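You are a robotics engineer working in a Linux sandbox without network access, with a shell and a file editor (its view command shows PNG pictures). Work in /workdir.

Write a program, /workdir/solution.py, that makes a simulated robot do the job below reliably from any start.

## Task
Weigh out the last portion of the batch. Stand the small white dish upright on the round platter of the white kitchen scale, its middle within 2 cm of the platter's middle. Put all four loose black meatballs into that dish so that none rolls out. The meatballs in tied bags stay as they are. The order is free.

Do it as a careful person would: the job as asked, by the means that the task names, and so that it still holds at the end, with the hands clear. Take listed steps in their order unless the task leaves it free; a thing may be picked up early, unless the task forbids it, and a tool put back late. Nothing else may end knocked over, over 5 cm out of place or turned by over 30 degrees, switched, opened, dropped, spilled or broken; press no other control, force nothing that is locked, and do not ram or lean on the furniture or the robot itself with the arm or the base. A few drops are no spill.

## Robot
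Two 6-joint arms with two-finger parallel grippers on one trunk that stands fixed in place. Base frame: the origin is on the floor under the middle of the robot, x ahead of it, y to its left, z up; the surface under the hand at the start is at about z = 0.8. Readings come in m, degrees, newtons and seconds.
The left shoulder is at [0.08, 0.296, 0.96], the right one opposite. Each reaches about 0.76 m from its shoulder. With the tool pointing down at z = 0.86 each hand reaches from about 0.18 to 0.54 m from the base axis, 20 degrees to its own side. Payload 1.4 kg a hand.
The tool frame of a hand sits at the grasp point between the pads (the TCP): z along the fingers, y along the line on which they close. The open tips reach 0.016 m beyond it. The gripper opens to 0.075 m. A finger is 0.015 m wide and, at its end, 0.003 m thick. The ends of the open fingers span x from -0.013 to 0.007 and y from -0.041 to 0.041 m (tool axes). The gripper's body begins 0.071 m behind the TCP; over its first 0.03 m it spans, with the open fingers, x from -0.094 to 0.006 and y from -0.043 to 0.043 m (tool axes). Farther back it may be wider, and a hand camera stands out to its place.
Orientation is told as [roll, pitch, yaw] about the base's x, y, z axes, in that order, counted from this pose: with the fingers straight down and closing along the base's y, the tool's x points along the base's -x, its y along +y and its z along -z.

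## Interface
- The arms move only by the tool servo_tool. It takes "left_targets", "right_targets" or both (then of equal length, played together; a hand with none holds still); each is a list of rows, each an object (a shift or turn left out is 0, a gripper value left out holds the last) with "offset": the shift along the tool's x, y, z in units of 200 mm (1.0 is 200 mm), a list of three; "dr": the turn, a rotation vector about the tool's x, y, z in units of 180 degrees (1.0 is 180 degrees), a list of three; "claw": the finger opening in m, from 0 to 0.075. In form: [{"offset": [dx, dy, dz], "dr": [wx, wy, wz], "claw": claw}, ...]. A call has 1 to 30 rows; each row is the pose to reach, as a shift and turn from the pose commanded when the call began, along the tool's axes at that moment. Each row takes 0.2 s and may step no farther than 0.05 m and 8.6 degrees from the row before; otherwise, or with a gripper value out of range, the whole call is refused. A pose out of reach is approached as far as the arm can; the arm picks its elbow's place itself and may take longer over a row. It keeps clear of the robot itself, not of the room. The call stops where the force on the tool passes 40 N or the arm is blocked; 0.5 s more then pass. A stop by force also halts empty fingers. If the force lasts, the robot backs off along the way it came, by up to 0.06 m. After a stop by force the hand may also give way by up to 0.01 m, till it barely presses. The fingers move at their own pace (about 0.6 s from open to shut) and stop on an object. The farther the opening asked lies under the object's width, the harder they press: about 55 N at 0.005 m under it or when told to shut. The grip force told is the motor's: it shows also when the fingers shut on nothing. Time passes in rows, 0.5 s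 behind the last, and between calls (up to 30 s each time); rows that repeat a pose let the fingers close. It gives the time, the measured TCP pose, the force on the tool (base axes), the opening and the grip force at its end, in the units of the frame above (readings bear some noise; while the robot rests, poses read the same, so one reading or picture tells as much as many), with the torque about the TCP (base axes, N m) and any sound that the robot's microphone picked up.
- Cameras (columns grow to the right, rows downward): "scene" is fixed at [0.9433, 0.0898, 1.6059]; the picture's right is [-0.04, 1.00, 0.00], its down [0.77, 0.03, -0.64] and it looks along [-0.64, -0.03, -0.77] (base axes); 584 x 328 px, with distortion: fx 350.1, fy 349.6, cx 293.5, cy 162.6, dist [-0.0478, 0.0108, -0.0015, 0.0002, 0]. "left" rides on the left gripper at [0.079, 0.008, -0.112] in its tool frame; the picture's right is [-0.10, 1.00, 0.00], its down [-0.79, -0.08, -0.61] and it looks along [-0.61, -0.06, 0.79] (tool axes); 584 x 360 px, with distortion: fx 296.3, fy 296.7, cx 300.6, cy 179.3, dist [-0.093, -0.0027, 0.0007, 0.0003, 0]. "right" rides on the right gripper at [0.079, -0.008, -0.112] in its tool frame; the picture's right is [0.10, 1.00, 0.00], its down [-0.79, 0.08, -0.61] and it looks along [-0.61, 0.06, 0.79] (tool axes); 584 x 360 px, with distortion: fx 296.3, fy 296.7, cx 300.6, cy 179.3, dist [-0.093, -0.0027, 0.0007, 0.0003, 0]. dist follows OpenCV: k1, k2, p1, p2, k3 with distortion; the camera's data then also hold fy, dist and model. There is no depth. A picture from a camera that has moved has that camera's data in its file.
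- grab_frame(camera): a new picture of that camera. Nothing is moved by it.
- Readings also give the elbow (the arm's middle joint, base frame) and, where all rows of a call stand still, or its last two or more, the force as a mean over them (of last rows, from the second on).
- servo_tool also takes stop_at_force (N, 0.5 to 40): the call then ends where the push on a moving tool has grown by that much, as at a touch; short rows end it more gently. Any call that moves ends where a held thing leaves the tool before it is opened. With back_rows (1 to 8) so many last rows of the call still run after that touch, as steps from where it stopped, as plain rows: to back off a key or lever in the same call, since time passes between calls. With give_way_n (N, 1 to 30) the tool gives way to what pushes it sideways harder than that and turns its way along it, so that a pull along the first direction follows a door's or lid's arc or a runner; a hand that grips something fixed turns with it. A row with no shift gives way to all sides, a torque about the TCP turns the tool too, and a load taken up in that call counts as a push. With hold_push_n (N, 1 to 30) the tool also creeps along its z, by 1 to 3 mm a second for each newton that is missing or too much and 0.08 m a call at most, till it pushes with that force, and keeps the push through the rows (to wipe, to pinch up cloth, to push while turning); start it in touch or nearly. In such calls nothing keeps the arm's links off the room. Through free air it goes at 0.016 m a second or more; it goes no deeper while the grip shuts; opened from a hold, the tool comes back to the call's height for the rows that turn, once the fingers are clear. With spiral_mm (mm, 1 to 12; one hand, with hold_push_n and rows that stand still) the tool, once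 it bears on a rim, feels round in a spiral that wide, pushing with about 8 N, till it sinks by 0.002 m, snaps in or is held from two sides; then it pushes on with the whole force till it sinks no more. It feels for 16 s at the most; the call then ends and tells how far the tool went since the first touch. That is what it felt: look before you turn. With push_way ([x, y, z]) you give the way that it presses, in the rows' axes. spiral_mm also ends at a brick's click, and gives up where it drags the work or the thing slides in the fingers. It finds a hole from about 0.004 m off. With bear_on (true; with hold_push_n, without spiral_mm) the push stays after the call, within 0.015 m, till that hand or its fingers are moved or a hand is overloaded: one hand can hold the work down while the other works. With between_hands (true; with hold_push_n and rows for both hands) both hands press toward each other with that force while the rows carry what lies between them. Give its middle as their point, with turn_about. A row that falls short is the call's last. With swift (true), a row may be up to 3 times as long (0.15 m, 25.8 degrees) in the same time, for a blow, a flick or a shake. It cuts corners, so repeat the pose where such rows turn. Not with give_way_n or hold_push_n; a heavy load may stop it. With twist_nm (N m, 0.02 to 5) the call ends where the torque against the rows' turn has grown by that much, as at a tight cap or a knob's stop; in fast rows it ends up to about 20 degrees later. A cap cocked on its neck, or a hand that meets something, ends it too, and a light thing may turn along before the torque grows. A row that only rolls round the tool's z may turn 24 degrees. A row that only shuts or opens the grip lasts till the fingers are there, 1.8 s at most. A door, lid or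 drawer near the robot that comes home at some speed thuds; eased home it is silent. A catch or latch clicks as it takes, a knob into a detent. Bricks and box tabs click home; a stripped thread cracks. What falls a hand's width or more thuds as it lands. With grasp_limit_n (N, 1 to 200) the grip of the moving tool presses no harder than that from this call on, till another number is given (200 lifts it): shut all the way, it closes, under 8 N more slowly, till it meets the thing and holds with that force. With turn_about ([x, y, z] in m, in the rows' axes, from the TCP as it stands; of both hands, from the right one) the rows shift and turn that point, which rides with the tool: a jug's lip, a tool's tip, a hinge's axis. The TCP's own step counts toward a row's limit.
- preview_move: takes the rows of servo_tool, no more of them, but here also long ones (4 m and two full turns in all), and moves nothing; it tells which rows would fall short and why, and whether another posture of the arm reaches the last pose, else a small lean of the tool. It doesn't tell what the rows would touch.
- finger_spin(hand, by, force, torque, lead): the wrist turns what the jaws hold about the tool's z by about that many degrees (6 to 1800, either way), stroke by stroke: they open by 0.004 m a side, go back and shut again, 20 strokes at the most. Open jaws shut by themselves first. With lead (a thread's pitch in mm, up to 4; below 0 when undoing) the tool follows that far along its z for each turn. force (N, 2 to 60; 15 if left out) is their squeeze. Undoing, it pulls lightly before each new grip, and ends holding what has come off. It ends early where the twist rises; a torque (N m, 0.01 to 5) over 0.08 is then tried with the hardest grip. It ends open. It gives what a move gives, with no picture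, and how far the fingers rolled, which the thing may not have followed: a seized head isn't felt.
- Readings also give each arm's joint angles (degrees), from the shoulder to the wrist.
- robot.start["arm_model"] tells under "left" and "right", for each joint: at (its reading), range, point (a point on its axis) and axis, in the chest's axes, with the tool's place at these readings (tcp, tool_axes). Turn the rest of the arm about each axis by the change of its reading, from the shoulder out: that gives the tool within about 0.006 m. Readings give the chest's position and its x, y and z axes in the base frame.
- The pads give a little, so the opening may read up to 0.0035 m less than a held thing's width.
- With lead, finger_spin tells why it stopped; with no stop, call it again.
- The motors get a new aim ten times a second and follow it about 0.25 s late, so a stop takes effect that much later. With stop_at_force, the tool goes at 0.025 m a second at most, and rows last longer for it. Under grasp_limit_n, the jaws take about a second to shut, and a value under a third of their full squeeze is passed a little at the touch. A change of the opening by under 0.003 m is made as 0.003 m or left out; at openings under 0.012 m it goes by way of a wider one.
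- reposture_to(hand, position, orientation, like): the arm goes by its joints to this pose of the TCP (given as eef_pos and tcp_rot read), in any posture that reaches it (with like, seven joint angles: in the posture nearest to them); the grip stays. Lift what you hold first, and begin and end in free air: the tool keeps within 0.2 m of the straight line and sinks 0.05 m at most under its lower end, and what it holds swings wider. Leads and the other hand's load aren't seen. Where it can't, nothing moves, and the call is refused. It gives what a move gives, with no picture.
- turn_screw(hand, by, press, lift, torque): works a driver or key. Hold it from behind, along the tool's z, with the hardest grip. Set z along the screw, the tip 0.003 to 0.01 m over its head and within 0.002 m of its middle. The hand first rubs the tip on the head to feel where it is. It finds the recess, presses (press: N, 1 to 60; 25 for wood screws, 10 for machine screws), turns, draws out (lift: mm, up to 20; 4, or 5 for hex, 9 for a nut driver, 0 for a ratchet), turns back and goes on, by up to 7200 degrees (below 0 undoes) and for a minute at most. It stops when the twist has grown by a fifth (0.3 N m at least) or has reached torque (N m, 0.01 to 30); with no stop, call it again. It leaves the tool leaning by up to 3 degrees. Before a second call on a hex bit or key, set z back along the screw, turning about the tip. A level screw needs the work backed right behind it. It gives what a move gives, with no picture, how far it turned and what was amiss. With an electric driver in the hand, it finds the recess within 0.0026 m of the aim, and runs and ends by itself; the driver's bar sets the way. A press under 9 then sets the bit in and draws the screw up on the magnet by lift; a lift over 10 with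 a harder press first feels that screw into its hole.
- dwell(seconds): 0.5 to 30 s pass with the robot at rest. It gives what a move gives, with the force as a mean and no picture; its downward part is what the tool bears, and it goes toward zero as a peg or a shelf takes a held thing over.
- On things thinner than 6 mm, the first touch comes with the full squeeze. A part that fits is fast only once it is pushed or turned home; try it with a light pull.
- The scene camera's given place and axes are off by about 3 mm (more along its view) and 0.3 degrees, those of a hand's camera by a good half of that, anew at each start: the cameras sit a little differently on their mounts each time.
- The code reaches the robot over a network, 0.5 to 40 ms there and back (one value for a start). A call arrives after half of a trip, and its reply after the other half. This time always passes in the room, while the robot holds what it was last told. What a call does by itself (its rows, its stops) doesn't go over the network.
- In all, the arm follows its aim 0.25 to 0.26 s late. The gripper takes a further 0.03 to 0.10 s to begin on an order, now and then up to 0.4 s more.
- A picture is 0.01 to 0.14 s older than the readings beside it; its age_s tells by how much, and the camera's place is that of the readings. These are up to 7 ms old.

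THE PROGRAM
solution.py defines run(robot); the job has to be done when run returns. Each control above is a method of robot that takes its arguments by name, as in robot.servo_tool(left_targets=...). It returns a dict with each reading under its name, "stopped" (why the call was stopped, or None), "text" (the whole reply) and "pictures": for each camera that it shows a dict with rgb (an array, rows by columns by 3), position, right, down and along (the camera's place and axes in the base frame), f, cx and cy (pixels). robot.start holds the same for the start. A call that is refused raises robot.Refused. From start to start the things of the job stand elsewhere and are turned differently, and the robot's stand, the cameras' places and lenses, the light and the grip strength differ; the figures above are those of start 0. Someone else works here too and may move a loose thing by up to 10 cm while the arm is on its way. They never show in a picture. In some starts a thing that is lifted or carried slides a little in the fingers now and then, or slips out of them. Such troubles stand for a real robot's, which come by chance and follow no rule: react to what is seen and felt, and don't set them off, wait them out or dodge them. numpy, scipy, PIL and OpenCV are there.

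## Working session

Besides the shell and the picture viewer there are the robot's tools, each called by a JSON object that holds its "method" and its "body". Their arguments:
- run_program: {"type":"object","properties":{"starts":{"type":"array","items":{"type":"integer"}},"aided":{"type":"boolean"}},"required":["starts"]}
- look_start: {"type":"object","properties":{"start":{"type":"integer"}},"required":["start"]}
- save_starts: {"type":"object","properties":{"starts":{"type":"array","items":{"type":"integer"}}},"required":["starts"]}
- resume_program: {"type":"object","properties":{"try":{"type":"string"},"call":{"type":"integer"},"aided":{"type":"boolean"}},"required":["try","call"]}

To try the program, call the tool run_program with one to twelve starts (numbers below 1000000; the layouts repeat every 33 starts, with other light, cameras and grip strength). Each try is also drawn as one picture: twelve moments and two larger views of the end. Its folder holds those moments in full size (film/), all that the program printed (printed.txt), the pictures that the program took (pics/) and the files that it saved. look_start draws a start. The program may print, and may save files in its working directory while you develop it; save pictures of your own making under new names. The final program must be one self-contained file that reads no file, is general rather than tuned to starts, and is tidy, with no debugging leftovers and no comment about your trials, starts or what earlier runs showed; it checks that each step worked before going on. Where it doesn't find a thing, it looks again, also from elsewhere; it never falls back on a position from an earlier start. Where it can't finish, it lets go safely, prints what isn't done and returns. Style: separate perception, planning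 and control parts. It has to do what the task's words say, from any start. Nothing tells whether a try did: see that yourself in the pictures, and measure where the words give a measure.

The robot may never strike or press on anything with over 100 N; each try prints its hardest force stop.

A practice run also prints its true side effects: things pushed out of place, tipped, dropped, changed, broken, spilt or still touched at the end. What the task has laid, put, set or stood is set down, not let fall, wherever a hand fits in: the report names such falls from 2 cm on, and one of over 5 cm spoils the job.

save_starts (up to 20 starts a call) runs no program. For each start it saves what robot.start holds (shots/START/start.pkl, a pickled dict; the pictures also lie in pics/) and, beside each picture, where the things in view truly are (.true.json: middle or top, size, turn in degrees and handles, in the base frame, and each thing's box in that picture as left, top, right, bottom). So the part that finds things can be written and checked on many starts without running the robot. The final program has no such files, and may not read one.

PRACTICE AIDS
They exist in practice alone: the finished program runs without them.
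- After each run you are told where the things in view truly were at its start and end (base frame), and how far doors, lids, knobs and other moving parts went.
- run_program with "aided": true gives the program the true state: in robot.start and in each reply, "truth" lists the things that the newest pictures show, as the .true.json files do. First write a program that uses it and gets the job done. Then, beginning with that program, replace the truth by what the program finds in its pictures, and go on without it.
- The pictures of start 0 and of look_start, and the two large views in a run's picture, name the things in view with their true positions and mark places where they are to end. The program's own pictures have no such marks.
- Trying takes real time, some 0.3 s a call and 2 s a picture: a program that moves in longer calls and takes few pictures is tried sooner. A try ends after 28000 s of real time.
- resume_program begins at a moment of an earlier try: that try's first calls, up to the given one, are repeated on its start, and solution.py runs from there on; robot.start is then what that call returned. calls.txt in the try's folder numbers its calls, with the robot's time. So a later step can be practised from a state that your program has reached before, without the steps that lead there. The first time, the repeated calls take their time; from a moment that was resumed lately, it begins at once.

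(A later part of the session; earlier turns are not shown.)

```bash
cd /workdir/dev/src; cat a_base.py d_planning.py
```

```text
"""Stand the small dish on the scale's platter and set the four loose meatballs into it.

The left arm does the job and the right arm stays out of its way. The parts are:
  models      the shapes of the things and of the hand, and the arm's kinematics
  perception  finds the things in pictures and learns how far the arm's readings are off
  planning    picks reachable grips and paths that keep clear of the things
  control     moves an arm through the play of its joints
  job         looks, does the next step, checks it, and repeats
Lengths are in metres, joint angles in degrees, and places in the base frame.
"""
import copy
import itertools
from collections import namedtuple

import cv2
import numpy as np
from scipy import fft
from scipy.spatial.transform import Rotation

# ======================================================================== models

TABLE = 0.8
UP = np.array([0.0, 0.0, 1.0])
DOWN_POSE = np.diag([-1.0, 1.0, -1.0])
WORK_AREA = ((0.18, 0.98), (-0.45, 0.44))
SIDE_LIMIT, SIDE_HEIGHT = 0.4, 0.94
PARKING = np.array([0.27, -0.4, 1.0])
NO_POINTS = np.zeros((0, 3))
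SHOULDER = np.eye(6)[1]

BALL_COUNT = 4
BALL_RADIUS = 0.013
DISH_RADIUS, DISH_HEIGHT = 0.042, 0.03
DISH_WALL, DISH_FLOOR, DISH_FOOT = 0.0025, 0.008, 0.022
DISH_SECTION = np.array([(0, 0.0068), (0.0285, 0.0068), (0.0358, 0.0145), (0.0392, 0.022), (0.0408, 0.029)])
PLATTER_RADIUS, PLATTER_HEIGHT = 0.0697, 0.0378
SCALE_BOX, SCALE_OFFSET, SCALE_HEIGHT = (0.114, 0.08, 0.02), -0.035, 0.032
KEYS_BOX, KEYS_OFFSET = (0.028, 0.095, 0.01), -0.116
TRAY_BOX, TRAY_OPENING, TRAY_HEIGHT = (0.1628, 0.1113, 0.0415), (0.1502, 0.0977, 0.029), 0.048
TRAY_SECTION = np.array([(0, 0.046), (0.002, 0.0485), (0.014, 0.0485), (0.024, 0.005), (0.028, 0.0)])
TRAY_FLOOR = 0.0015

# A finger in the tool frame: z, x of its far edge, thickness. Its near face is flat.
FINGER = np.array([(0.016, -0.005, 0.0025), (0.0, -0.017, 0.0045), (-0.012, -0.026, 0.0065),
                   (-0.03, -0.039, 0.014), (-0.05, -0.062, 0.022), (-0.064, -0.094, 0.023)])
FINGER_FACE = 0.0065
FULLY_OPEN = 0.075

# Where a ball's centre and the dish's rim lie in the tool frame when they are held. The dish is
# pinched by the thin top of its wall alone, since the wall thickens to a wedge farther down.
BALL_GRIP, RIM_GRIP = np.array([-0.002, 0.0, 0.009]), np.array([-0.002, 0.0, 0.006])
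RIM_POINT, RIM_SLOPE = np.array([DISH_RADIUS - DISH_WALL / 2, 0.0, DISH_HEIGHT]), 10.0


def unit(v):
    return v / np.maximum(np.linalg.norm(v, axis=-1, keepdims=True), 1e-12)


def turn(rotvec):
    """Rotation matrices of rotation vectors in degrees."""
    rotvec = np.asarray(rotvec, float)
    matrices = Rotation.from_rotvec(np.radians(rotvec).reshape(-1, 3)).as_matrix()
    return matrices.reshape(rotvec.shape[:-1] + (3, 3))


def turn_about(axis, degrees):
    return turn(np.asarray(degrees, float)[..., None] * np.eye(3)[axis])


def rotvec_of(matrix):
    """Rotation vectors in radians."""
    return Rotation.from_matrix(matrix.reshape(-1, 3, 3)).as_rotvec().reshape(matrix.shape[:-1])


def tool_axes(heading, pitch, lean=0.0):
    """The tool's axes with the fingers swung forward by pitch and sideways by lean."""
    return turn_about(2, heading) @ turn_about(0, lean) @ turn_about(1, -np.asarray(pitch)) @ DOWN_POSE


def axes_of(pose):
    """A thing's pose is x, y, z of its foot, its tilt about x and y, and its yaw."""
    return turn([pose[3], pose[4], 0.0]) @ turn_about(2, pose[5])


def to_base(pose, points):
    return points @ axes_of(pose).T + pose[:3]


def to_local(pose, points):
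    return (points - pose[:3]) @ axes_of(pose)


def standing(x, y, z=TABLE, yaw=0.0):
    return np.array([x, y, z, 0.0, 0.0, yaw])


def box_distance(xy, box):
    """Signed distance from a rounded rectangle given as half length, half width, corner radius."""
    d = np.abs(xy[..., :2]) - (np.array(box[:2]) - box[2])
    return np.linalg.norm(np.maximum(d, 0), axis=-1) + np.minimum(d.max(-1), 0) - box[2]


def level_distance(points, place):
    return np.linalg.norm((points - place[:3])[..., :2], axis=-1)


def from_scale(scale, points):
    """Signed level distance of points from the body of a scale at this pose."""
    return box_distance(to_local(scale, points) - [SCALE_OFFSET, 0, 0], SCALE_BOX)


def section_distance(a, b, section):
    """Distance of the points (a, b) from a polyline."""
    best = np.full(np.shape(a), np.inf)
    for start, step in zip(section[:-1], np.diff(section, axis=0)):
        da, db = a - start[0], b - start[1]
        t = np.clip((da * step[0] + db * step[1]) / (step @ step), 0, 1)
        best = np.minimum(best, np.hypot(da - t * step[0], db - t * step[1]))
    return best


def finger_points(opening, levels):
    """Points on both fingers in the tool frame, as [finger, level, point, xyz]."""
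    far = np.interp(-levels, -FINGER[:, 0], FINGER[:, 1])
    thick = np.interp(-levels, -FINGER[:, 0], FINGER[:, 2])
    across = np.array([0, 0.5, 1, 0, 0.5, 1])
    outer = np.array([0, 0, 0, 1, 1, 0.8])
    x = FINGER_FACE + (far - FINGER_FACE)[:, None] * across
    y = opening / 2 + thick[:, None] * outer
    finger = np.stack([x, y, np.broadcast_to(levels[:, None], x.shape)], -1)
    return np.stack([finger, finger * [1, -1, 1]])


def hand_points(opening):
    """Points on the fingers, the gripper's body and the camera with its stalk, in the tool frame."""
    body = [(x, y, z) for x in (-0.094, -0.044, 0.0065) for y in np.linspace(-0.055, 0.055, 7)
            for z in (-0.07, -0.09)]
    stalk = [(x, 0.005, -0.125) for x in np.linspace(-0.01, 0.07, 7)]
    camera = [(0.086 + x, 0.009 + y, -0.121 + z) for x in (-0.015, 0, 0.015) for y in (-0.015, 0.015)
              for z in (-0.015, 0, 0.015)]
    fingers = finger_points(opening, np.linspace(0.016, -0.064, 15)).reshape(-1, 3)
    return np.vstack([fingers, body, stalk, camera])


def arm_parts(kinematics, joints, opening):
    """The links, the gripper and the fingers of an arm, each as points of a convex body."""
    tcp, tool, _, knuckles = kinematics.chain(joints)
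    corners = np.vstack([np.eye(3), -np.eye(3)])
    links = [np.vstack([a + 0.06 * corners, b + 0.06 * corners]) for a, b in zip(knuckles[:-1], knuckles[1:])]
    return links + [hand_points(opening) @ tool.T + tcp]


class Kinematics:
    """An arm as its readings tell it. Every method takes one set of joint angles or a batch."""

    REACH, ELBOW_LEAST = 0.7, 27.0
    HOME = np.array([0.0, 27.0, 93.0, 60.0, 90.0, 0.0])

    def __init__(self, start, hand):
        model = start['arm_model'][hand]
        chest, origin = np.array(start['chest axes'], float).T, np.array(start['chest position'])
        self.used = [i for i, axis in enumerate(model['axis']) if any(axis)]
        self.at = np.array(model['at'])[self.used]
        self.points = np.array(model['point'])[self.used] @ chest.T + origin
        self.axes = unit(np.array(model['axis'])[self.used] @ chest.T)
        self.tcp = chest @ np.array(model['tcp']) + origin
        self.tool = Rotation.from_matrix(chest @ np.array(model['tool_axes']).T).as_matrix()
        self.low, self.high = (np.array(model['range'], float)[self.used] + [4.0, -4.0]).T
        self.low[2] = self.ELBOW_LEAST

    def chain(self, q):
        """The TCP, the tool's axes, and each joint's axis and point."""
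        turns = turn((q - self.at)[..., None] * self.axes)
        rot, shift, axes, points = np.eye(3), np.zeros(q.shape[:-1] + (3,)), [], []
        for i, point in enumerate(self.points):
            points.append(rot @ point + shift)
            rot = rot @ turns[..., i, :, :]
            shift = points[-1] - rot @ point
            axes.append(rot @ self.axes[i])
        return rot @ self.tcp + shift, rot @ self.tool, np.stack(axes, -2), np.stack(points, -2)

    def forward(self, q):
        return self.chain(q)[:2]

    def inverse(self, position, axes, seed=None):
        """Joint angles for tool poses, and whether each pose is within reach."""
        q = np.broadcast_to(self.HOME if seed is None else seed, np.shape(position)[:-1] + (6,)).copy()
        for _ in range(40):
            tcp, tool, joint_axes, joint_points = self.chain(q)
            error = np.concatenate([position - tcp, 0.2 * rotvec_of(axes @ np.swapaxes(tool, -1, -2))], -1)
            reached = np.linalg.norm(error, axis=-1) < 2e-4
            if reached.all():
                break
            rows = np.concatenate([np.cross(joint_axes, tcp[..., None, :] - joint_points), 0.2 * joint_axes], -1)
            normal = rows @ np.swapaxes(rows, -1, -2) + 1e-5 * np.eye(6)
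            step = np.degrees(np.linalg.solve(normal, rows @ error[..., None])[..., 0])
            step /= np.maximum(1, np.abs(step).max(-1, keepdims=True) / 20)
            q = np.clip(q + step, self.low, self.high)
        return q, reached

    def at_ease(self, q):
        """Whether joint angles leave some travel for corrections."""
        margin = np.array([3.0, 3.0, 9.0, 3.0, 3.0, 6.0])
        return np.all((q > self.low + margin) & (q < self.high - margin), -1)

    def corrected(self, offsets, shift, twist):
        """The arm with offsets on its joints' readings, a shift of the whole and a twist of the tool."""
        arm = copy.copy(self)
        arm.at = self.at - offsets
        shift = shift + self.forward(self.HOME)[0] - arm.forward(self.HOME)[0]
        arm.points, arm.tcp, arm.tool = self.points + shift, self.tcp + shift, self.tool @ turn(twist)
        return arm

    def spans(self, points):
        """Whether points are near enough to the shoulder to be worth a try."""
        return level_distance(points, self.points[0]) < self.REACH

    def heading(self, position):
        """The direction from the shoulder to a place."""
        d = np.asarray(position) - self.points[0]
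        return np.degrees(np.arctan2(d[..., 1], d[..., 0]))



# ====================================================================== planning

# A pose of the tool at a thing: the TCP's offset from the thing, the tool's axes, the way from there
# to where the approach begins, and the opening that the fingers have room for.
Grip = namedtuple('Grip', 'offset axes retreat opening')


class Setback(Exception):
    """A step can't be done or didn't work."""


class Slip(Setback):
    """The fingers have lost what they were to hold."""


class Obstacles:
    """The things that the hand and its load have to keep clear of."""

    def __init__(self, estimate, loose=(), served=(), without=()):
        self.poses = {name: estimate[name] for name in estimate.known - {'ball', *without}}
        self.balls = [(ball, BALL_RADIUS - 0.002) for ball in loose] + [(ball, BALL_RADIUS) for ball in served]

    def distance(self, points):
        """Signed distances of points from the things. The table and the loose balls count as a little farther."""
        z = points[..., 2]
        gaps = [z - TABLE + 0.002, np.maximum(SIDE_LIMIT - points[..., 1], z - SIDE_HEIGHT)]
        if 'tray' in self.poses:
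            local = to_local(self.poses['tray'], points)
            inset = -box_distance(local, TRAY_BOX)
            gaps.append(self.from_section(inset, local[..., 2], TRAY_SECTION))
        if 'dish' in self.poses:
            local = to_local(self.poses['dish'], points)
            radius = np.linalg.norm(local[..., :2], axis=-1)
            gaps.append(self.from_section(radius, local[..., 2], DISH_SECTION) - DISH_WALL / 2)
        if 'scale' in self.poses:
            scale = self.poses['scale']
            gaps.append(np.maximum(from_scale(scale, points), z - scale[2] - PLATTER_HEIGHT))
        gaps += [np.linalg.norm(points - ball, axis=-1) - radius for ball, radius in self.balls]
        return np.min(gaps, 0)

    @staticmethod
    def from_section(across, z, section):
        beneath = z < np.interp(across, *section.T, left=-1, right=-1)
        return section_distance(across, z, section) * np.where(beneath, -1, 1)

    def room(self, tcps, axes, points):
        """The least distance of points in the tool frame from the things, for each tool pose."""
        return self.distance(points @ np.swapaxes(axes, 1, 2) + tcps[:, None]).min(1)


def combinations(*ranges):
    return [values.ravel() for values in np.meshgrid(*ranges, indexing='ij')]


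def angle_between(axes, other):
    return np.degrees(np.linalg.norm(rotvec_of(axes @ other.T), axis=-1))


def ball_points():
    return BALL_RADIUS * unit(np.array([way for way in itertools.product((-1.0, 0.0, 1.0), repeat=3) if any(way)]))


def dish_points():
    profile = [(DISH_FOOT, 0.0), *(DISH_SECTION[1:] + [DISH_WALL / 2, 0])]
    return np.vstack([radius * ring(12) + z * UP for radius, z in profile])


def from_right_to_left(balls):
    return sorted(balls, key=lambda ball: np.arctan2(ball[1], ball[0]))


def serving_spots(served):
    """Spots for the next ball in the dish's frame, and costs that grow as they leave less room for four in a ring."""
    spots = 0.02 * ring(24) + (DISH_FLOOR + BALL_RADIUS) * UP
    gaps = np.linalg.norm(spots[:, None] - served, axis=-1)
    misfits = [sum((np.roll(gaps[:, i], 6 * corner) for i, corner in enumerate(corners)), np.zeros(len(spots)))
               for corners in itertools.permutations((1, 2, 3), len(served))]
    lifts = np.sqrt(np.maximum((2 * BALL_RADIUS) ** 2 - gaps ** 2, 0)).max(1, initial=0)
    return spots, lifts, 300 * np.min(misfits, 0) + 300 * lifts


class Planner:
    """Plans from the arm's present joint angles, with the arm and the things as they are now estimated."""

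    def __init__(self, kinematics, joints, obstacles):
        self.kinematics, self.joints, self.obstacles = kinematics, joints, obstacles
        self.tcp, self.axes = kinematics.forward(joints)

    def choose(self, thing, offsets, axes, retreats, costs, opening, wanted=0.007, least=-0.002):
        """The cost and the best of these grips. What is lacking of the wanted room adds steeply to the costs."""
        costs = costs + 0.012 * angle_between(axes, self.axes)
        points, best = hand_points(opening), (np.inf, None)
        for batch in np.array_split(np.argsort(costs), len(costs) // 150 + 1):
            if costs[batch[0]] >= best[0]:
                break
            usable = np.ones(len(batch), bool)
            for share in (0, 1):
                q, reached = self.kinematics.inverse(thing + offsets[batch] + share * retreats[batch], axes[batch])
                usable &= reached & self.kinematics.at_ease(q)
            batch = batch[usable]
            if len(batch):
                ends = thing + offsets[batch]
                room = np.min([self.obstacles.room(ends + share * retreats[batch], axes[batch], points)
                               for share in (0, 0.15, 0.35, 0.65)], 0)
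                lacking = 1000 * np.maximum(wanted - room, 0)
                totals = np.where(room > least, costs[batch] + 0.7 * lacking + 0.3 * lacking ** 2, np.inf)
                if totals.min() < best[0]:
                    i = batch[totals.argmin()]
                    best = totals.min(), Grip(offsets[i], axes[i], retreats[i], opening)
        return best

    @staticmethod
    def best_of(choices, purpose):
        cost, grip = min(choices, key=lambda pair: pair[0])
        if np.isinf(cost):
            raise Setback(f'no room or reach to {purpose}')
        return grip

    def orientations(self, place, headings, pitches, leans):
        """Axes of the tool at a place, and a cost that grows as they depart from straight down."""
        heading, pitch, lean = combinations(headings, pitches, leans)
        costs = 0.005 * np.abs(heading) + 0.04 * np.abs(pitch) + 0.08 * np.abs(lean)
        return tool_axes(self.kinematics.heading(place) + heading, pitch, lean), costs

    def lookout(self, place, distance):
        """Joint angles at which the hand's camera has a clear view of a place."""
        axes, costs = self.orientations(place, (-30, 0, 30), range(0, 60, 4), (0,))
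        offsets = -axes @ [0.15 * distance, 0, distance]
        grip = self.best_of([self.choose(place, offsets, axes, 0 * offsets, costs, FULLY_OPEN, 0.03, 0.02)], 'look')
        return self.joints_at(place + grip.offset, grip.axes)

    def take_ball(self, ball):
        axes, costs = self.orientations(ball, range(-90, 91, 10), range(-15, 51, 3), (-12, -6, 0, 6, 12))
        retreats = -axes[..., 2] * (0.062 / -axes[:, 2, 2])[:, None]
        options = [(BALL_GRIP, 0.044, 0.0), (BALL_GRIP, 0.038, 1.5), (BALL_GRIP + [0.002, 0, 0.001], 0.038, 2.5)]
        return self.best_of([self.choose(ball, -axes @ point, axes, retreats, costs + extra, opening)
                             for point, opening, extra in options], 'take a meatball')

    def serve_ball(self, dish, served, held, width):
        """Where and how to let go of a ball that is held at this point of the tool: low, and going round the dish."""
        spots, lifts, crowding = serving_spots(served)
        crowding -= 100 * spots @ turn_about(2, 45 - 90 * len(served)) @ self.bearing(dish[:3])[0]
        axes, costs = self.orientations(dish[:3], range(-90, 91, 15), range(0, 51, 6), (-24, -12, 0, 12, 24))
        which, drop, way = combinations(np.argsort(crowding)[:8], np.linspace(0.006, 0.018, 5), range(len(axes)))
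        drop = np.maximum(drop, lifts[which] + 0.001)
        centres = to_base(dish, spots[which]) + drop[:, None] * UP
        retreats = 0.045 * unit(UP - 1.5 * axes[way, :, 2])
        choice = self.choose(dish[:3], centres - dish[:3] - axes[way] @ held, axes[way], retreats,
                             0.6 * costs[way] + crowding[which] + 450 * drop, width + 0.008, 0.0055)
        return self.best_of([choice], 'set the meatball into the dish')

    def take_dish(self, dish, goal):
        """A pinch on the rim, with the fingers along the wall, that also lets the dish be set down at the goal."""
        azimuth, spin = combinations(range(0, 360, 5), (-90, 90))
        around = turn_about(2, azimuth)
        axes = around @ turn_about(1, RIM_SLOPE) @ turn_about(2, spin) @ DOWN_POSE
        offsets = around @ RIM_POINT - axes @ RIM_GRIP
        outward = turn(-10 * self.bearing(goal)[1])
        q, reached = self.kinematics.inverse(goal + offsets @ outward.T, outward @ axes)
        reached &= self.kinematics.at_ease(q)
        costs = np.array([0.0 if reached[spin == way].any() else 20.0 for way in spin])
        tilt = axes_of(np.append(dish[:5], 0))
        axes, offsets = tilt @ axes, offsets @ tilt.T
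        costs += 0.02 * np.abs(self.kinematics.inverse(dish[:3] + offsets, axes)[0][:, 5])
        retreats = -0.06 * axes[..., 2]
        return self.best_of([self.choose(dish[:3], offsets, axes, retreats, costs + extra, opening, 0.005, -0.005)
                             for opening, extra in ((0.028, 0.0), (0.02, 1.5), (0.014, 4.0))], 'take the dish')

    def set_dish(self, goal, dish):
        """The tool's pose that stands the held dish, now at this pose, on the goal, as level as the reach allows."""
        outward, sideways = self.bearing(goal)
        yaw, tilt, short = combinations(range(0, 360, 6), (0, 3, 6, 9, 12), (0.0, 0.004, 0.008))
        level = turn(-tilt[:, None] * sideways) @ turn_about(2, yaw) @ axes_of(dish).T
        feet = DISH_SECTION[1, 0] * np.sin(np.radians(tilt))[:, None] * UP - short[:, None] * outward
        axes, offsets = level @ self.axes, feet + level @ (self.tcp - dish[:3])
        retreats = np.tile(0.025 * UP - 0.012 * outward, (len(axes), 1))
        return self.best_of([self.choose(goal, offsets, axes, retreats, 0.7 * tilt + 700 * short, 0.02, 0.004)],
                            'set the dish down')

    def bearing(self, place):
        """The level directions away from the shoulder, and to the left of that, at a place."""
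        return turn_about(2, self.kinematics.heading(place)).T[:2]

    def joints_at(self, tcp, axes):
        q, reached = self.kinematics.inverse(tcp, axes)
        if not np.all(reached):
            raise Setback('a pose is out of reach')
        return q

    def line(self, tcp, most_swing=8):
        """A joint path along a straight line, on which the fingers swing outward as far as the reach calls for."""
        shares = np.linspace(0, 1, 7)[1:, None]
        tcps, sideways = self.tcp + shares * (tcp - self.tcp), self.bearing(self.tcp)[1]
        for swing in range(0, most_swing + 1, 2):
            q, reached = self.kinematics.inverse(tcps, turn(-swing * shares * sideways) @ self.axes)
            if reached.all():
                return q
        raise Setback('a pose is out of reach')

    def rise(self, shift):
        """A joint path upward: a straight one, or else by the shoulder alone."""
        try:
            return self.line(self.tcp + shift, 28)
        except Setback:
            return np.array([self.joints - shift[2] / 0.008 * SHOULDER])

    def transit(self, goal, points):
        """A joint path to the goal, arched by the shoulder no more than it takes to clear the things."""
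        shares = np.linspace(0, 1, 21)[:, None]
        paths = [self.joints + shares * (goal - self.joints) - arch * np.sin(np.pi * shares) ** 0.6 * SHOULDER
                 for arch in (0, 2, 4, 6, 9, 12, 16, 22)]
        for path in paths:
            room = self.obstacles.room(*self.kinematics.forward(path), points)
            if np.all(room >= np.minimum(0.018, np.interp(shares[:, 0], (0, 1), room[[0, -1]])) - 0.002):
                return path[1:]
        raise Setback('no clear path')
```

```bash
cd /workdir/dev/src; cat e_control.py f_job.py
```

```text
# ======================================================================= control

class Arm:
    """Moves an arm along joint paths.

    A joint trails its command by its play, so the command leads the aim by that much; at a reversal
    the lead changes over gradually. What the joints still miss their aim by is learned as a bias,
    which holds through short moves.
    """

    PLAY = np.array([0.18, 0.78, 0.27, 0.35, 0.25, 0.27])
    LEAD_RATE = np.array([4.0, 2.0, 1.5, 1.5, 4.0, 4.0])
    BIAS_GAIN = 0.65
    LEAST_STEP, THINNEST = 0.003, 0.0015
    TOUCH, PINCH, NO_LIMIT = 0.22, 0.75, 200
    SQUEEZE_DOUBT = 0.8

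    def __init__(self, robot, hand):
        self.robot, self.hand = robot, hand
        self.kinematics = Kinematics(robot.start, hand)
        self.read(robot.start)
        self.start_afresh()

    def start_afresh(self):
        self.aim, self.lead, self.bias = self.joints, np.zeros(6), np.zeros(6)

    def read(self, reply):
        self.joints = np.array(reply[f'{self.hand}_joint angles'])[self.kinematics.used]
        self.opening, self.squeeze = reply[f'{self.hand}_opening'], reply[f'{self.hand}_grip_force']

    def send(self, rows, **options):
        try:
            reply = self.robot.servo_tool(**{f'{self.hand}_targets': rows}, **options)
        except self.robot.Refused as refusal:
            raise Setback(f'a move was refused ({refusal})') from refusal
        self.read(reply)
        return reply

    def move(self, commands):
        """Go through these commands, of which the first is the present one."""
        tcps, axes = self.kinematics.forward(commands)
        reply = self.send([{'offset': (shift / 0.2).tolist(), 'dr': (twist / np.pi).tolist()}
                           for shift, twist in zip((tcps[1:] - tcps[0]) @ axes[0], rotvec_of(axes[0].T @ axes[1:]))])
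        if reply['stopped'] or 'out of reach' in reply['text']:
            self.start_afresh()
            raise (Slip if 'left the tool' in reply['text'] else Setback)(reply['stopped'] or 'a row was out of reach')

    def rows_along(self, commands, step):
        """Commands at even steps along these, the first and the last included."""
        tcps, axes = self.kinematics.forward(commands)
        turned = np.degrees(np.linalg.norm(rotvec_of(axes[1:] @ np.swapaxes(axes[:-1], 1, 2)), axis=1))
        lengths = np.maximum(np.linalg.norm(np.diff(tcps, axis=0), axis=1) / step, turned / 5.5)
        marks = np.append(0, np.cumsum(lengths + 1e-6))
        times = np.append(np.linspace(0, marks[-1], int(marks[-1]) + 2), marks[-1])
        return np.stack([np.interp(times, marks, column) for column in commands.T], -1)

    def follow(self, path, step, blocked=False):
        """Go along a joint path in rows no longer than step. A miss that came from being blocked fades out."""
        kept = np.clip(1.5 - np.abs(path - self.joints).max(1, keepdims=True) / 16, 0, 1)
        if blocked:
            kept *= np.linspace(0.8, 0, len(path))[:, None]
        biases = kept * (self.bias + self.BIAS_GAIN * (self.aim - self.bias - self.joints))
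        commands = [self.aim + self.lead]
        for aim, share in itertools.product(path + biases, (0.25, 1.0)):
            change = share * (aim - self.aim)
            self.aim, self.lead = self.aim + change, np.clip(self.lead + self.LEAD_RATE * change, -self.PLAY, self.PLAY)
            commands.append(self.aim + self.lead)
        self.bias = biases[-1]
        rows = self.rows_along(np.array(commands), step)
        try:
            for first in range(0, len(rows) - 1, 30):
                self.move(rows[first:first + 31])
        except Slip:
            if not self.grips():
                raise
            self.follow(path[np.abs(path - self.joints).max(1).argmin():], step)
        if np.linalg.norm(np.subtract(*self.kinematics.forward(np.array([path[-1], self.joints]))[0])) > 0.025:
            raise Setback('the hand did not arrive')

    def set_fingers(self, opening):
        self.send([{'claw': float(opening)}], grasp_limit_n=self.NO_LIMIT)

    def shut(self, force):
        """Close the fingers on a hard thing with no more than this force, and let them settle."""
        self.send([{'claw': 0.0}], grasp_limit_n=force)
        self.read(self.robot.dwell(seconds=0.7))

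    def presses(self, force):
        """Whether the grip force is above this, by the mean of as many readings as their noise calls for."""
        readings = [self.squeeze]
        while len(readings) < 8 and abs(np.mean(readings) - force) < self.SQUEEZE_DOUBT / np.sqrt(len(readings)):
            self.read(self.robot.dwell(seconds=0.5))
            readings.append(self.squeeze)
        return np.mean(readings) > force

    def grips(self):
        """Whether the fingers press on a thing rather than on nothing or on each other."""
        return self.opening > self.THINNEST and self.presses(self.TOUCH)

    def close_a_step(self):
        self.set_fingers(self.opening - 0.7 * self.LEAST_STEP)

    def pinch(self, widest, narrowest):
        """Take a soft thing of about such a width lightly, and tell whether it was there.

        The fingers overshoot if they close any farther once they touch. So every try is their one least
        step from clear of the thing, and a try that comes out too loose is begun anew, a little narrower.
        """
        clear, enough = widest, self.PINCH
        for _ in range(16):
            self.set_fingers(clear + self.LEAST_STEP)
            self.close_a_step()
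            if self.squeeze > self.TOUCH:
                clear, enough = self.opening + 0.001, max(0.8 * enough, 2 * self.TOUCH)
                continue
            self.close_a_step()
            if self.presses(enough):
                return True
            clear = min(clear, self.opening + self.LEAST_STEP - 0.001)
            if clear < narrowest:
                break
        return False
# =========================================================================== job

# A thing in the fingers: its points, its origin and its upright in the tool frame, and where it was taken.
Load = namedtuple('Load', 'name points origin upright home')


class Job:
    """Looks, does the next step, checks it, and repeats."""

    STEP_LIMIT = 20
    DISH_FORCE = 30

    def __init__(self, robot):
        self.arm, self.other_arm = Arm(robot, 'left'), Arm(robot, 'right')
        self.eyes = Eyes(robot, self.arm, self.other_arm)
        self.load = None
        self.loose, self.served = [], NO_POINTS
        self.tidy_scene = None
        self.delivered = self.setbacks = 0

    @property
    def estimate(self):
        return self.eyes.estimate

    def planner(self, without=()):
        served = to_base(self.estimate['dish'], self.served)
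        if self.holds('dish'):
            served, without = NO_POINTS, ['dish']
        return Planner(self.estimate.arm(), self.arm.joints, Obstacles(self.estimate, self.loose, served, without))

    def tool(self):
        return self.estimate.arm().forward(self.arm.joints)

    def holds(self, name):
        return self.load is not None and self.load.name == name

    # ---- moves

    def travel(self, goal):
        points = np.vstack([hand_points(self.arm.opening), self.load.points if self.load else NO_POINTS])
        self.arm.follow(self.planner().transit(goal, points), 0.016 if self.load else 0.028)

    def hover(self, thing, grip):
        self.travel(self.planner().joints_at(thing + grip.offset + grip.retreat, grip.axes))

    def slide(self, thing, grip, share):
        """Go along the grip's approach till that share of it is left."""
        self.arm.follow(self.planner().line(thing + grip.offset + share * grip.retreat), 0.008)

    def land(self, thing, grip):
        """Go to the end of the grip's approach in short steps while they gain ground; give the distance left."""
        left, miss = 0.009, np.inf
        for _ in range(5):
            self.slide(thing, grip, left / np.linalg.norm(grip.retreat))
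            before, miss = miss, np.linalg.norm(thing + grip.offset - self.tool()[0])
            if miss < 0.003 or miss > before - 0.001:
                break
            left = max(miss - 0.013, 0.0)
        return miss

    def rise(self, height, way=UP, blocked=False):
        self.arm.follow(self.planner().rise(height * way), 0.01, blocked)

    def open_to(self, opening):
        if abs(opening - self.arm.opening) > 0.003:
            self.arm.set_fingers(opening)

    def park_other_arm(self):
        planner = Planner(self.other_arm.kinematics, self.other_arm.joints, Obstacles(self.estimate))
        lifted = planner.rise(max(PARKING[2] - planner.tcp[2], 0.01) * UP)
        self.other_arm.follow(np.array([*lifted, planner.joints_at(PARKING, tool_axes(-25, 0))]), 0.03)

    # ---- looking

    def lookouts(self):
        yield np.array([0.36, 0.15, TABLE]), 0.22
        for name, along, distance in (('dish', 0, 0.1), ('tray', -0.09, 0.15)):
            if name in self.estimate.known:
                yield to_base(self.estimate[name], np.array([along, 0, 0.02])), distance
        for x, y in ((0.45, -0.08), (0.3, 0.34), (0.3, 0.0), (0.5, 0.3)):
            yield np.array([x, y, TABLE]), 0.22

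    def survey(self):
        """Look from one place after another till the things are found and every ball is accounted for."""
        self.estimate.known.discard('ball')
        in_tray, counted = [], False
        for place, distance in self.lookouts():
            self.travel(self.planner().lookout(place, distance))
            self.open_to(FULLY_OPEN)
            scene, hand = (self.eyes.look(camera, search=True) for camera in ('scene', 'left'))
            if not self.estimate.known >= {'scale', 'tray', 'dish'}:
                continue
            in_tray = without_doubles(in_tray + self.eyes.balls_in_tray(scene) + self.eyes.balls_in_tray(hand))
            self.loose = from_right_to_left(in_tray)
            if not counted:
                self.served, counted = self.eyes.balls_in_dish(scene, hand, BALL_COUNT - len(in_tray)), True
            missing = BALL_COUNT - len(in_tray) - min(len(self.served), self.delivered)
            if missing <= 0:
                self.tidy_scene = scene
                return
            strays = self.eyes.strays(scene, hand, self.tidy_scene)
            if strays:
                self.loose = strays[:missing] + self.loose
                return
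        if not counted:
            raise Setback('the scale, the tray or the dish is not to be seen')
        self.delivered = len(self.served)

    def confirm(self, name):
        """Look again, and give up the step if the thing is in sight and isn't where it was."""
        missed = False
        for camera in ('left', 'scene'):
            sight = self.eyes.look(camera, hidden=self.load.points if self.holds('ball') else NO_POINTS)
            if name in sight.seen:
                return
            missed |= name in sight.missed
        if missed:
            raise Setback(f'the {name} is not where it was')

    def platter(self):
        return to_base(self.estimate['scale'], PLATTER_HEIGHT * UP)

    def dish_is_placed(self, slack):
        offset = self.estimate['dish'][:3] - self.platter()
        return np.linalg.norm(offset[:2]) < slack and abs(offset[2]) < 0.01

    # ---- taking a thing

    def reach_for(self, name, plan):
        """Bring the open fingers round a thing, and look at it twice on the way."""
        grip = plan()
        self.open_to(grip.opening)
        self.hover(self.estimate[name][:3], grip)
        self.confirm(name)
        grip = plan()
        self.open_to(grip.opening)
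        self.hover(self.estimate[name][:3], grip)
        self.slide(self.estimate[name][:3], grip, 0.42)
        self.confirm(name)
        if self.land(self.estimate[name][:3], grip) > 0.006:
            raise Setback(f'something is in the way of the fingers at the {name}')
        return grip

    def note_load(self, name, points, home):
        """Note how a thing with these points of its own lies in the fingers."""
        (tcp, axes), pose = self.tool(), self.estimate[name]
        self.load = Load(name, (to_base(pose, points) - tcp) @ axes, (pose[:3] - tcp) @ axes,
                         axes_of(pose)[:, 2] @ axes, home)

    def load_origin(self):
        tcp, axes = self.tool()
        return tcp + axes @ self.load.origin

    def let_go(self, opening):
        self.load = None
        self.arm.set_fingers(opening)

    # ---- the dish

    def take_dish(self):
        grip = self.reach_for('dish', lambda: self.planner(['dish']).take_dish(self.estimate['dish'], self.platter()))
        self.arm.shut(self.DISH_FORCE)
        if self.arm.opening > 0.0065:
            self.arm.set_fingers(0.018)
            self.slide(self.estimate['dish'][:3], grip, 0.06)
            self.arm.shut(self.DISH_FORCE)
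        if not self.arm.grips():
            raise Setback("the dish's rim is not between the fingers")
        self.note_load('dish', dish_points(), self.estimate['dish'][:3])
        self.rise(0.025)
        self.measure_dish_in_hand()

    def measure_dish_in_hand(self):
        if not self.arm.grips():
            raise Slip('the dish has left the fingers')
        tilt = np.cross(UP, self.tool()[1] @ self.load.upright)
        tilt = unit(tilt) * np.degrees(np.arcsin(np.linalg.norm(tilt)))
        self.estimate.place('dish', np.array([*self.load_origin(), *tilt[:2], 0]), Estimate.IN_HAND)
        sight = self.eyes.look('left')
        if 'dish' not in sight.seen:
            raise Setback('the dish is not seen in the fingers')
        self.note_load('dish', dish_points(), self.load.home)
        if 'scale' in sight.missed:
            self.confirm('scale')

    def stand_dish(self, goal):
        """Stand the held dish on the goal, which is asked for anew after each look."""
        self.hover(goal(), self.planner().set_dish(goal(), self.estimate['dish']))
        self.measure_dish_in_hand()
        grip = self.planner().set_dish(goal(), self.estimate['dish'])
        self.hover(goal(), grip)
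        self.slide(goal(), grip, 0.4)
        if self.land(goal(), grip) > 0.012:
            raise Setback('something is in the way of the dish')
        self.estimate.place('dish', standing(*self.load_origin()[:2], goal()[2]))
        self.let_go(grip.opening)
        self.rise(0.045, -grip.axes[:, 2])

    # ---- the balls

    def take_ball(self):
        self.estimate.place('ball', standing(*self.loose.pop(self.setbacks // 2 % len(self.loose))))
        self.reach_for('ball', lambda: self.planner().take_ball(self.estimate['ball'][:3]))
        self.estimate.known.discard('ball')
        if not self.arm.pinch(0.031, 0.021):
            raise Setback('no meatball is between the fingers')
        self.note_load('ball', ball_points(), self.estimate['ball'][:3])
        self.load = self.load._replace(origin=self.load.origin * [1, 0, 1])
        self.rise(0.055)
        if not self.arm.grips():
            self.let_go(self.arm.opening + 0.012)
            raise Setback('the meatball has not come up with the fingers')

    def serve_ball(self):
        width = self.arm.opening + 0.001
        grip = self.planner().serve_ball(self.estimate['dish'], self.served[:3], self.load.origin, width)
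        self.hover(self.estimate['dish'][:3], grip._replace(retreat=1.3 * grip.retreat))
        self.confirm('dish')
        self.slide(self.estimate['dish'][:3], grip, 0.5)
        self.confirm('dish')
        self.land(self.estimate['dish'][:3], grip)
        centre = to_local(self.estimate['dish'], self.load_origin())
        if np.linalg.norm(centre[:2]) > DISH_RADIUS - BALL_RADIUS or centre[2] > DISH_HEIGHT + 1.5 * BALL_RADIUS:
            raise Setback('the meatball does not get into the dish')
        self.delivered += int(self.arm.grips())
        self.let_go(grip.opening)
        self.slide(self.estimate['dish'][:3], grip, 1)

    # ---- setbacks

    def put_back(self):
        """Set the load down where it was taken."""
        home = self.load.home
        if self.holds('dish'):
            self.stand_dish(lambda: home)
            return
        grip = self.planner().take_ball(home + 0.002 * UP)
        self.hover(home, grip)
        self.slide(home, grip, 0.4)
        self.land(home + 0.002 * UP, grip)
        self.let_go(grip.opening)

    def lower_load(self):
        """Let go of the load as low as it gets where it is."""
        for _ in range(3):
            planner = self.planner()
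            points = np.vstack([hand_points(self.arm.opening), self.load.points])
            room = planner.obstacles.room(planner.tcp[None], planner.axes[None], points)[0]
            self.arm.follow(planner.line(planner.tcp - max(room - 0.002, 0) * UP), 0.008)
        self.let_go(self.arm.opening + 0.012)

    def withdraw(self):
        """Take the hand up into free air."""
        if not self.load:
            self.open_to(max(self.arm.opening, 0.02))
        self.rise(np.clip(TABLE + 0.1 - self.tool()[0][2], 0.01, 0.02 if self.holds('dish') else 0.1), blocked=True)

    def attempt(self, step):
        """Do a step, and tell whether it worked. A computation that breaks down counts as a setback too."""
        try:
            step()
            return True
        except (Setback, ValueError) as setback:
            print(f'Setback: {setback}.')
            if isinstance(setback, Slip):
                self.load = None
            return False

    def recover(self):
        self.setbacks += 1
        self.attempt(self.withdraw)
        if self.load:
            for step in (self.put_back, self.lower_load, lambda: self.let_go(self.arm.opening + 0.012)):
                if self.load:
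                    self.attempt(step)
            self.attempt(self.withdraw)

    # ---- the whole

    def move_dish(self):
        self.take_dish()
        self.stand_dish(self.platter)

    def move_ball(self):
        self.take_ball()
        self.serve_ball()

    def next_step(self):
        if not self.dish_is_placed(0.016 if len(self.served) else 0.011):
            return self.move_dish
        return self.move_ball if self.loose else None

    def report(self):
        undone = []
        if not (self.estimate.known >= {'scale', 'dish'} and self.dish_is_placed(0.02)):
            undone.append("the dish is not seen in the middle of the scale's platter")
        if self.loose or len(self.served) < BALL_COUNT:
            undone.append(f'only {len(self.served)} of the {BALL_COUNT} meatballs are seen in the dish')
        if undone:
            print(f"Not done: {'; '.join(undone)}.")
        else:
            print('Done: the dish stands on the platter with all the meatballs in it.')

    def run(self):
        self.attempt(self.park_other_arm)
        for steps_left in range(self.STEP_LIMIT, -1, -1):
            if self.attempt(self.survey):
                step = self.next_step()
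                if step is None or not steps_left:
                    break
                if self.attempt(step):
                    self.setbacks = 0
                    continue
            self.recover()
        self.report()


def run(robot):
    Job(robot).run()
```

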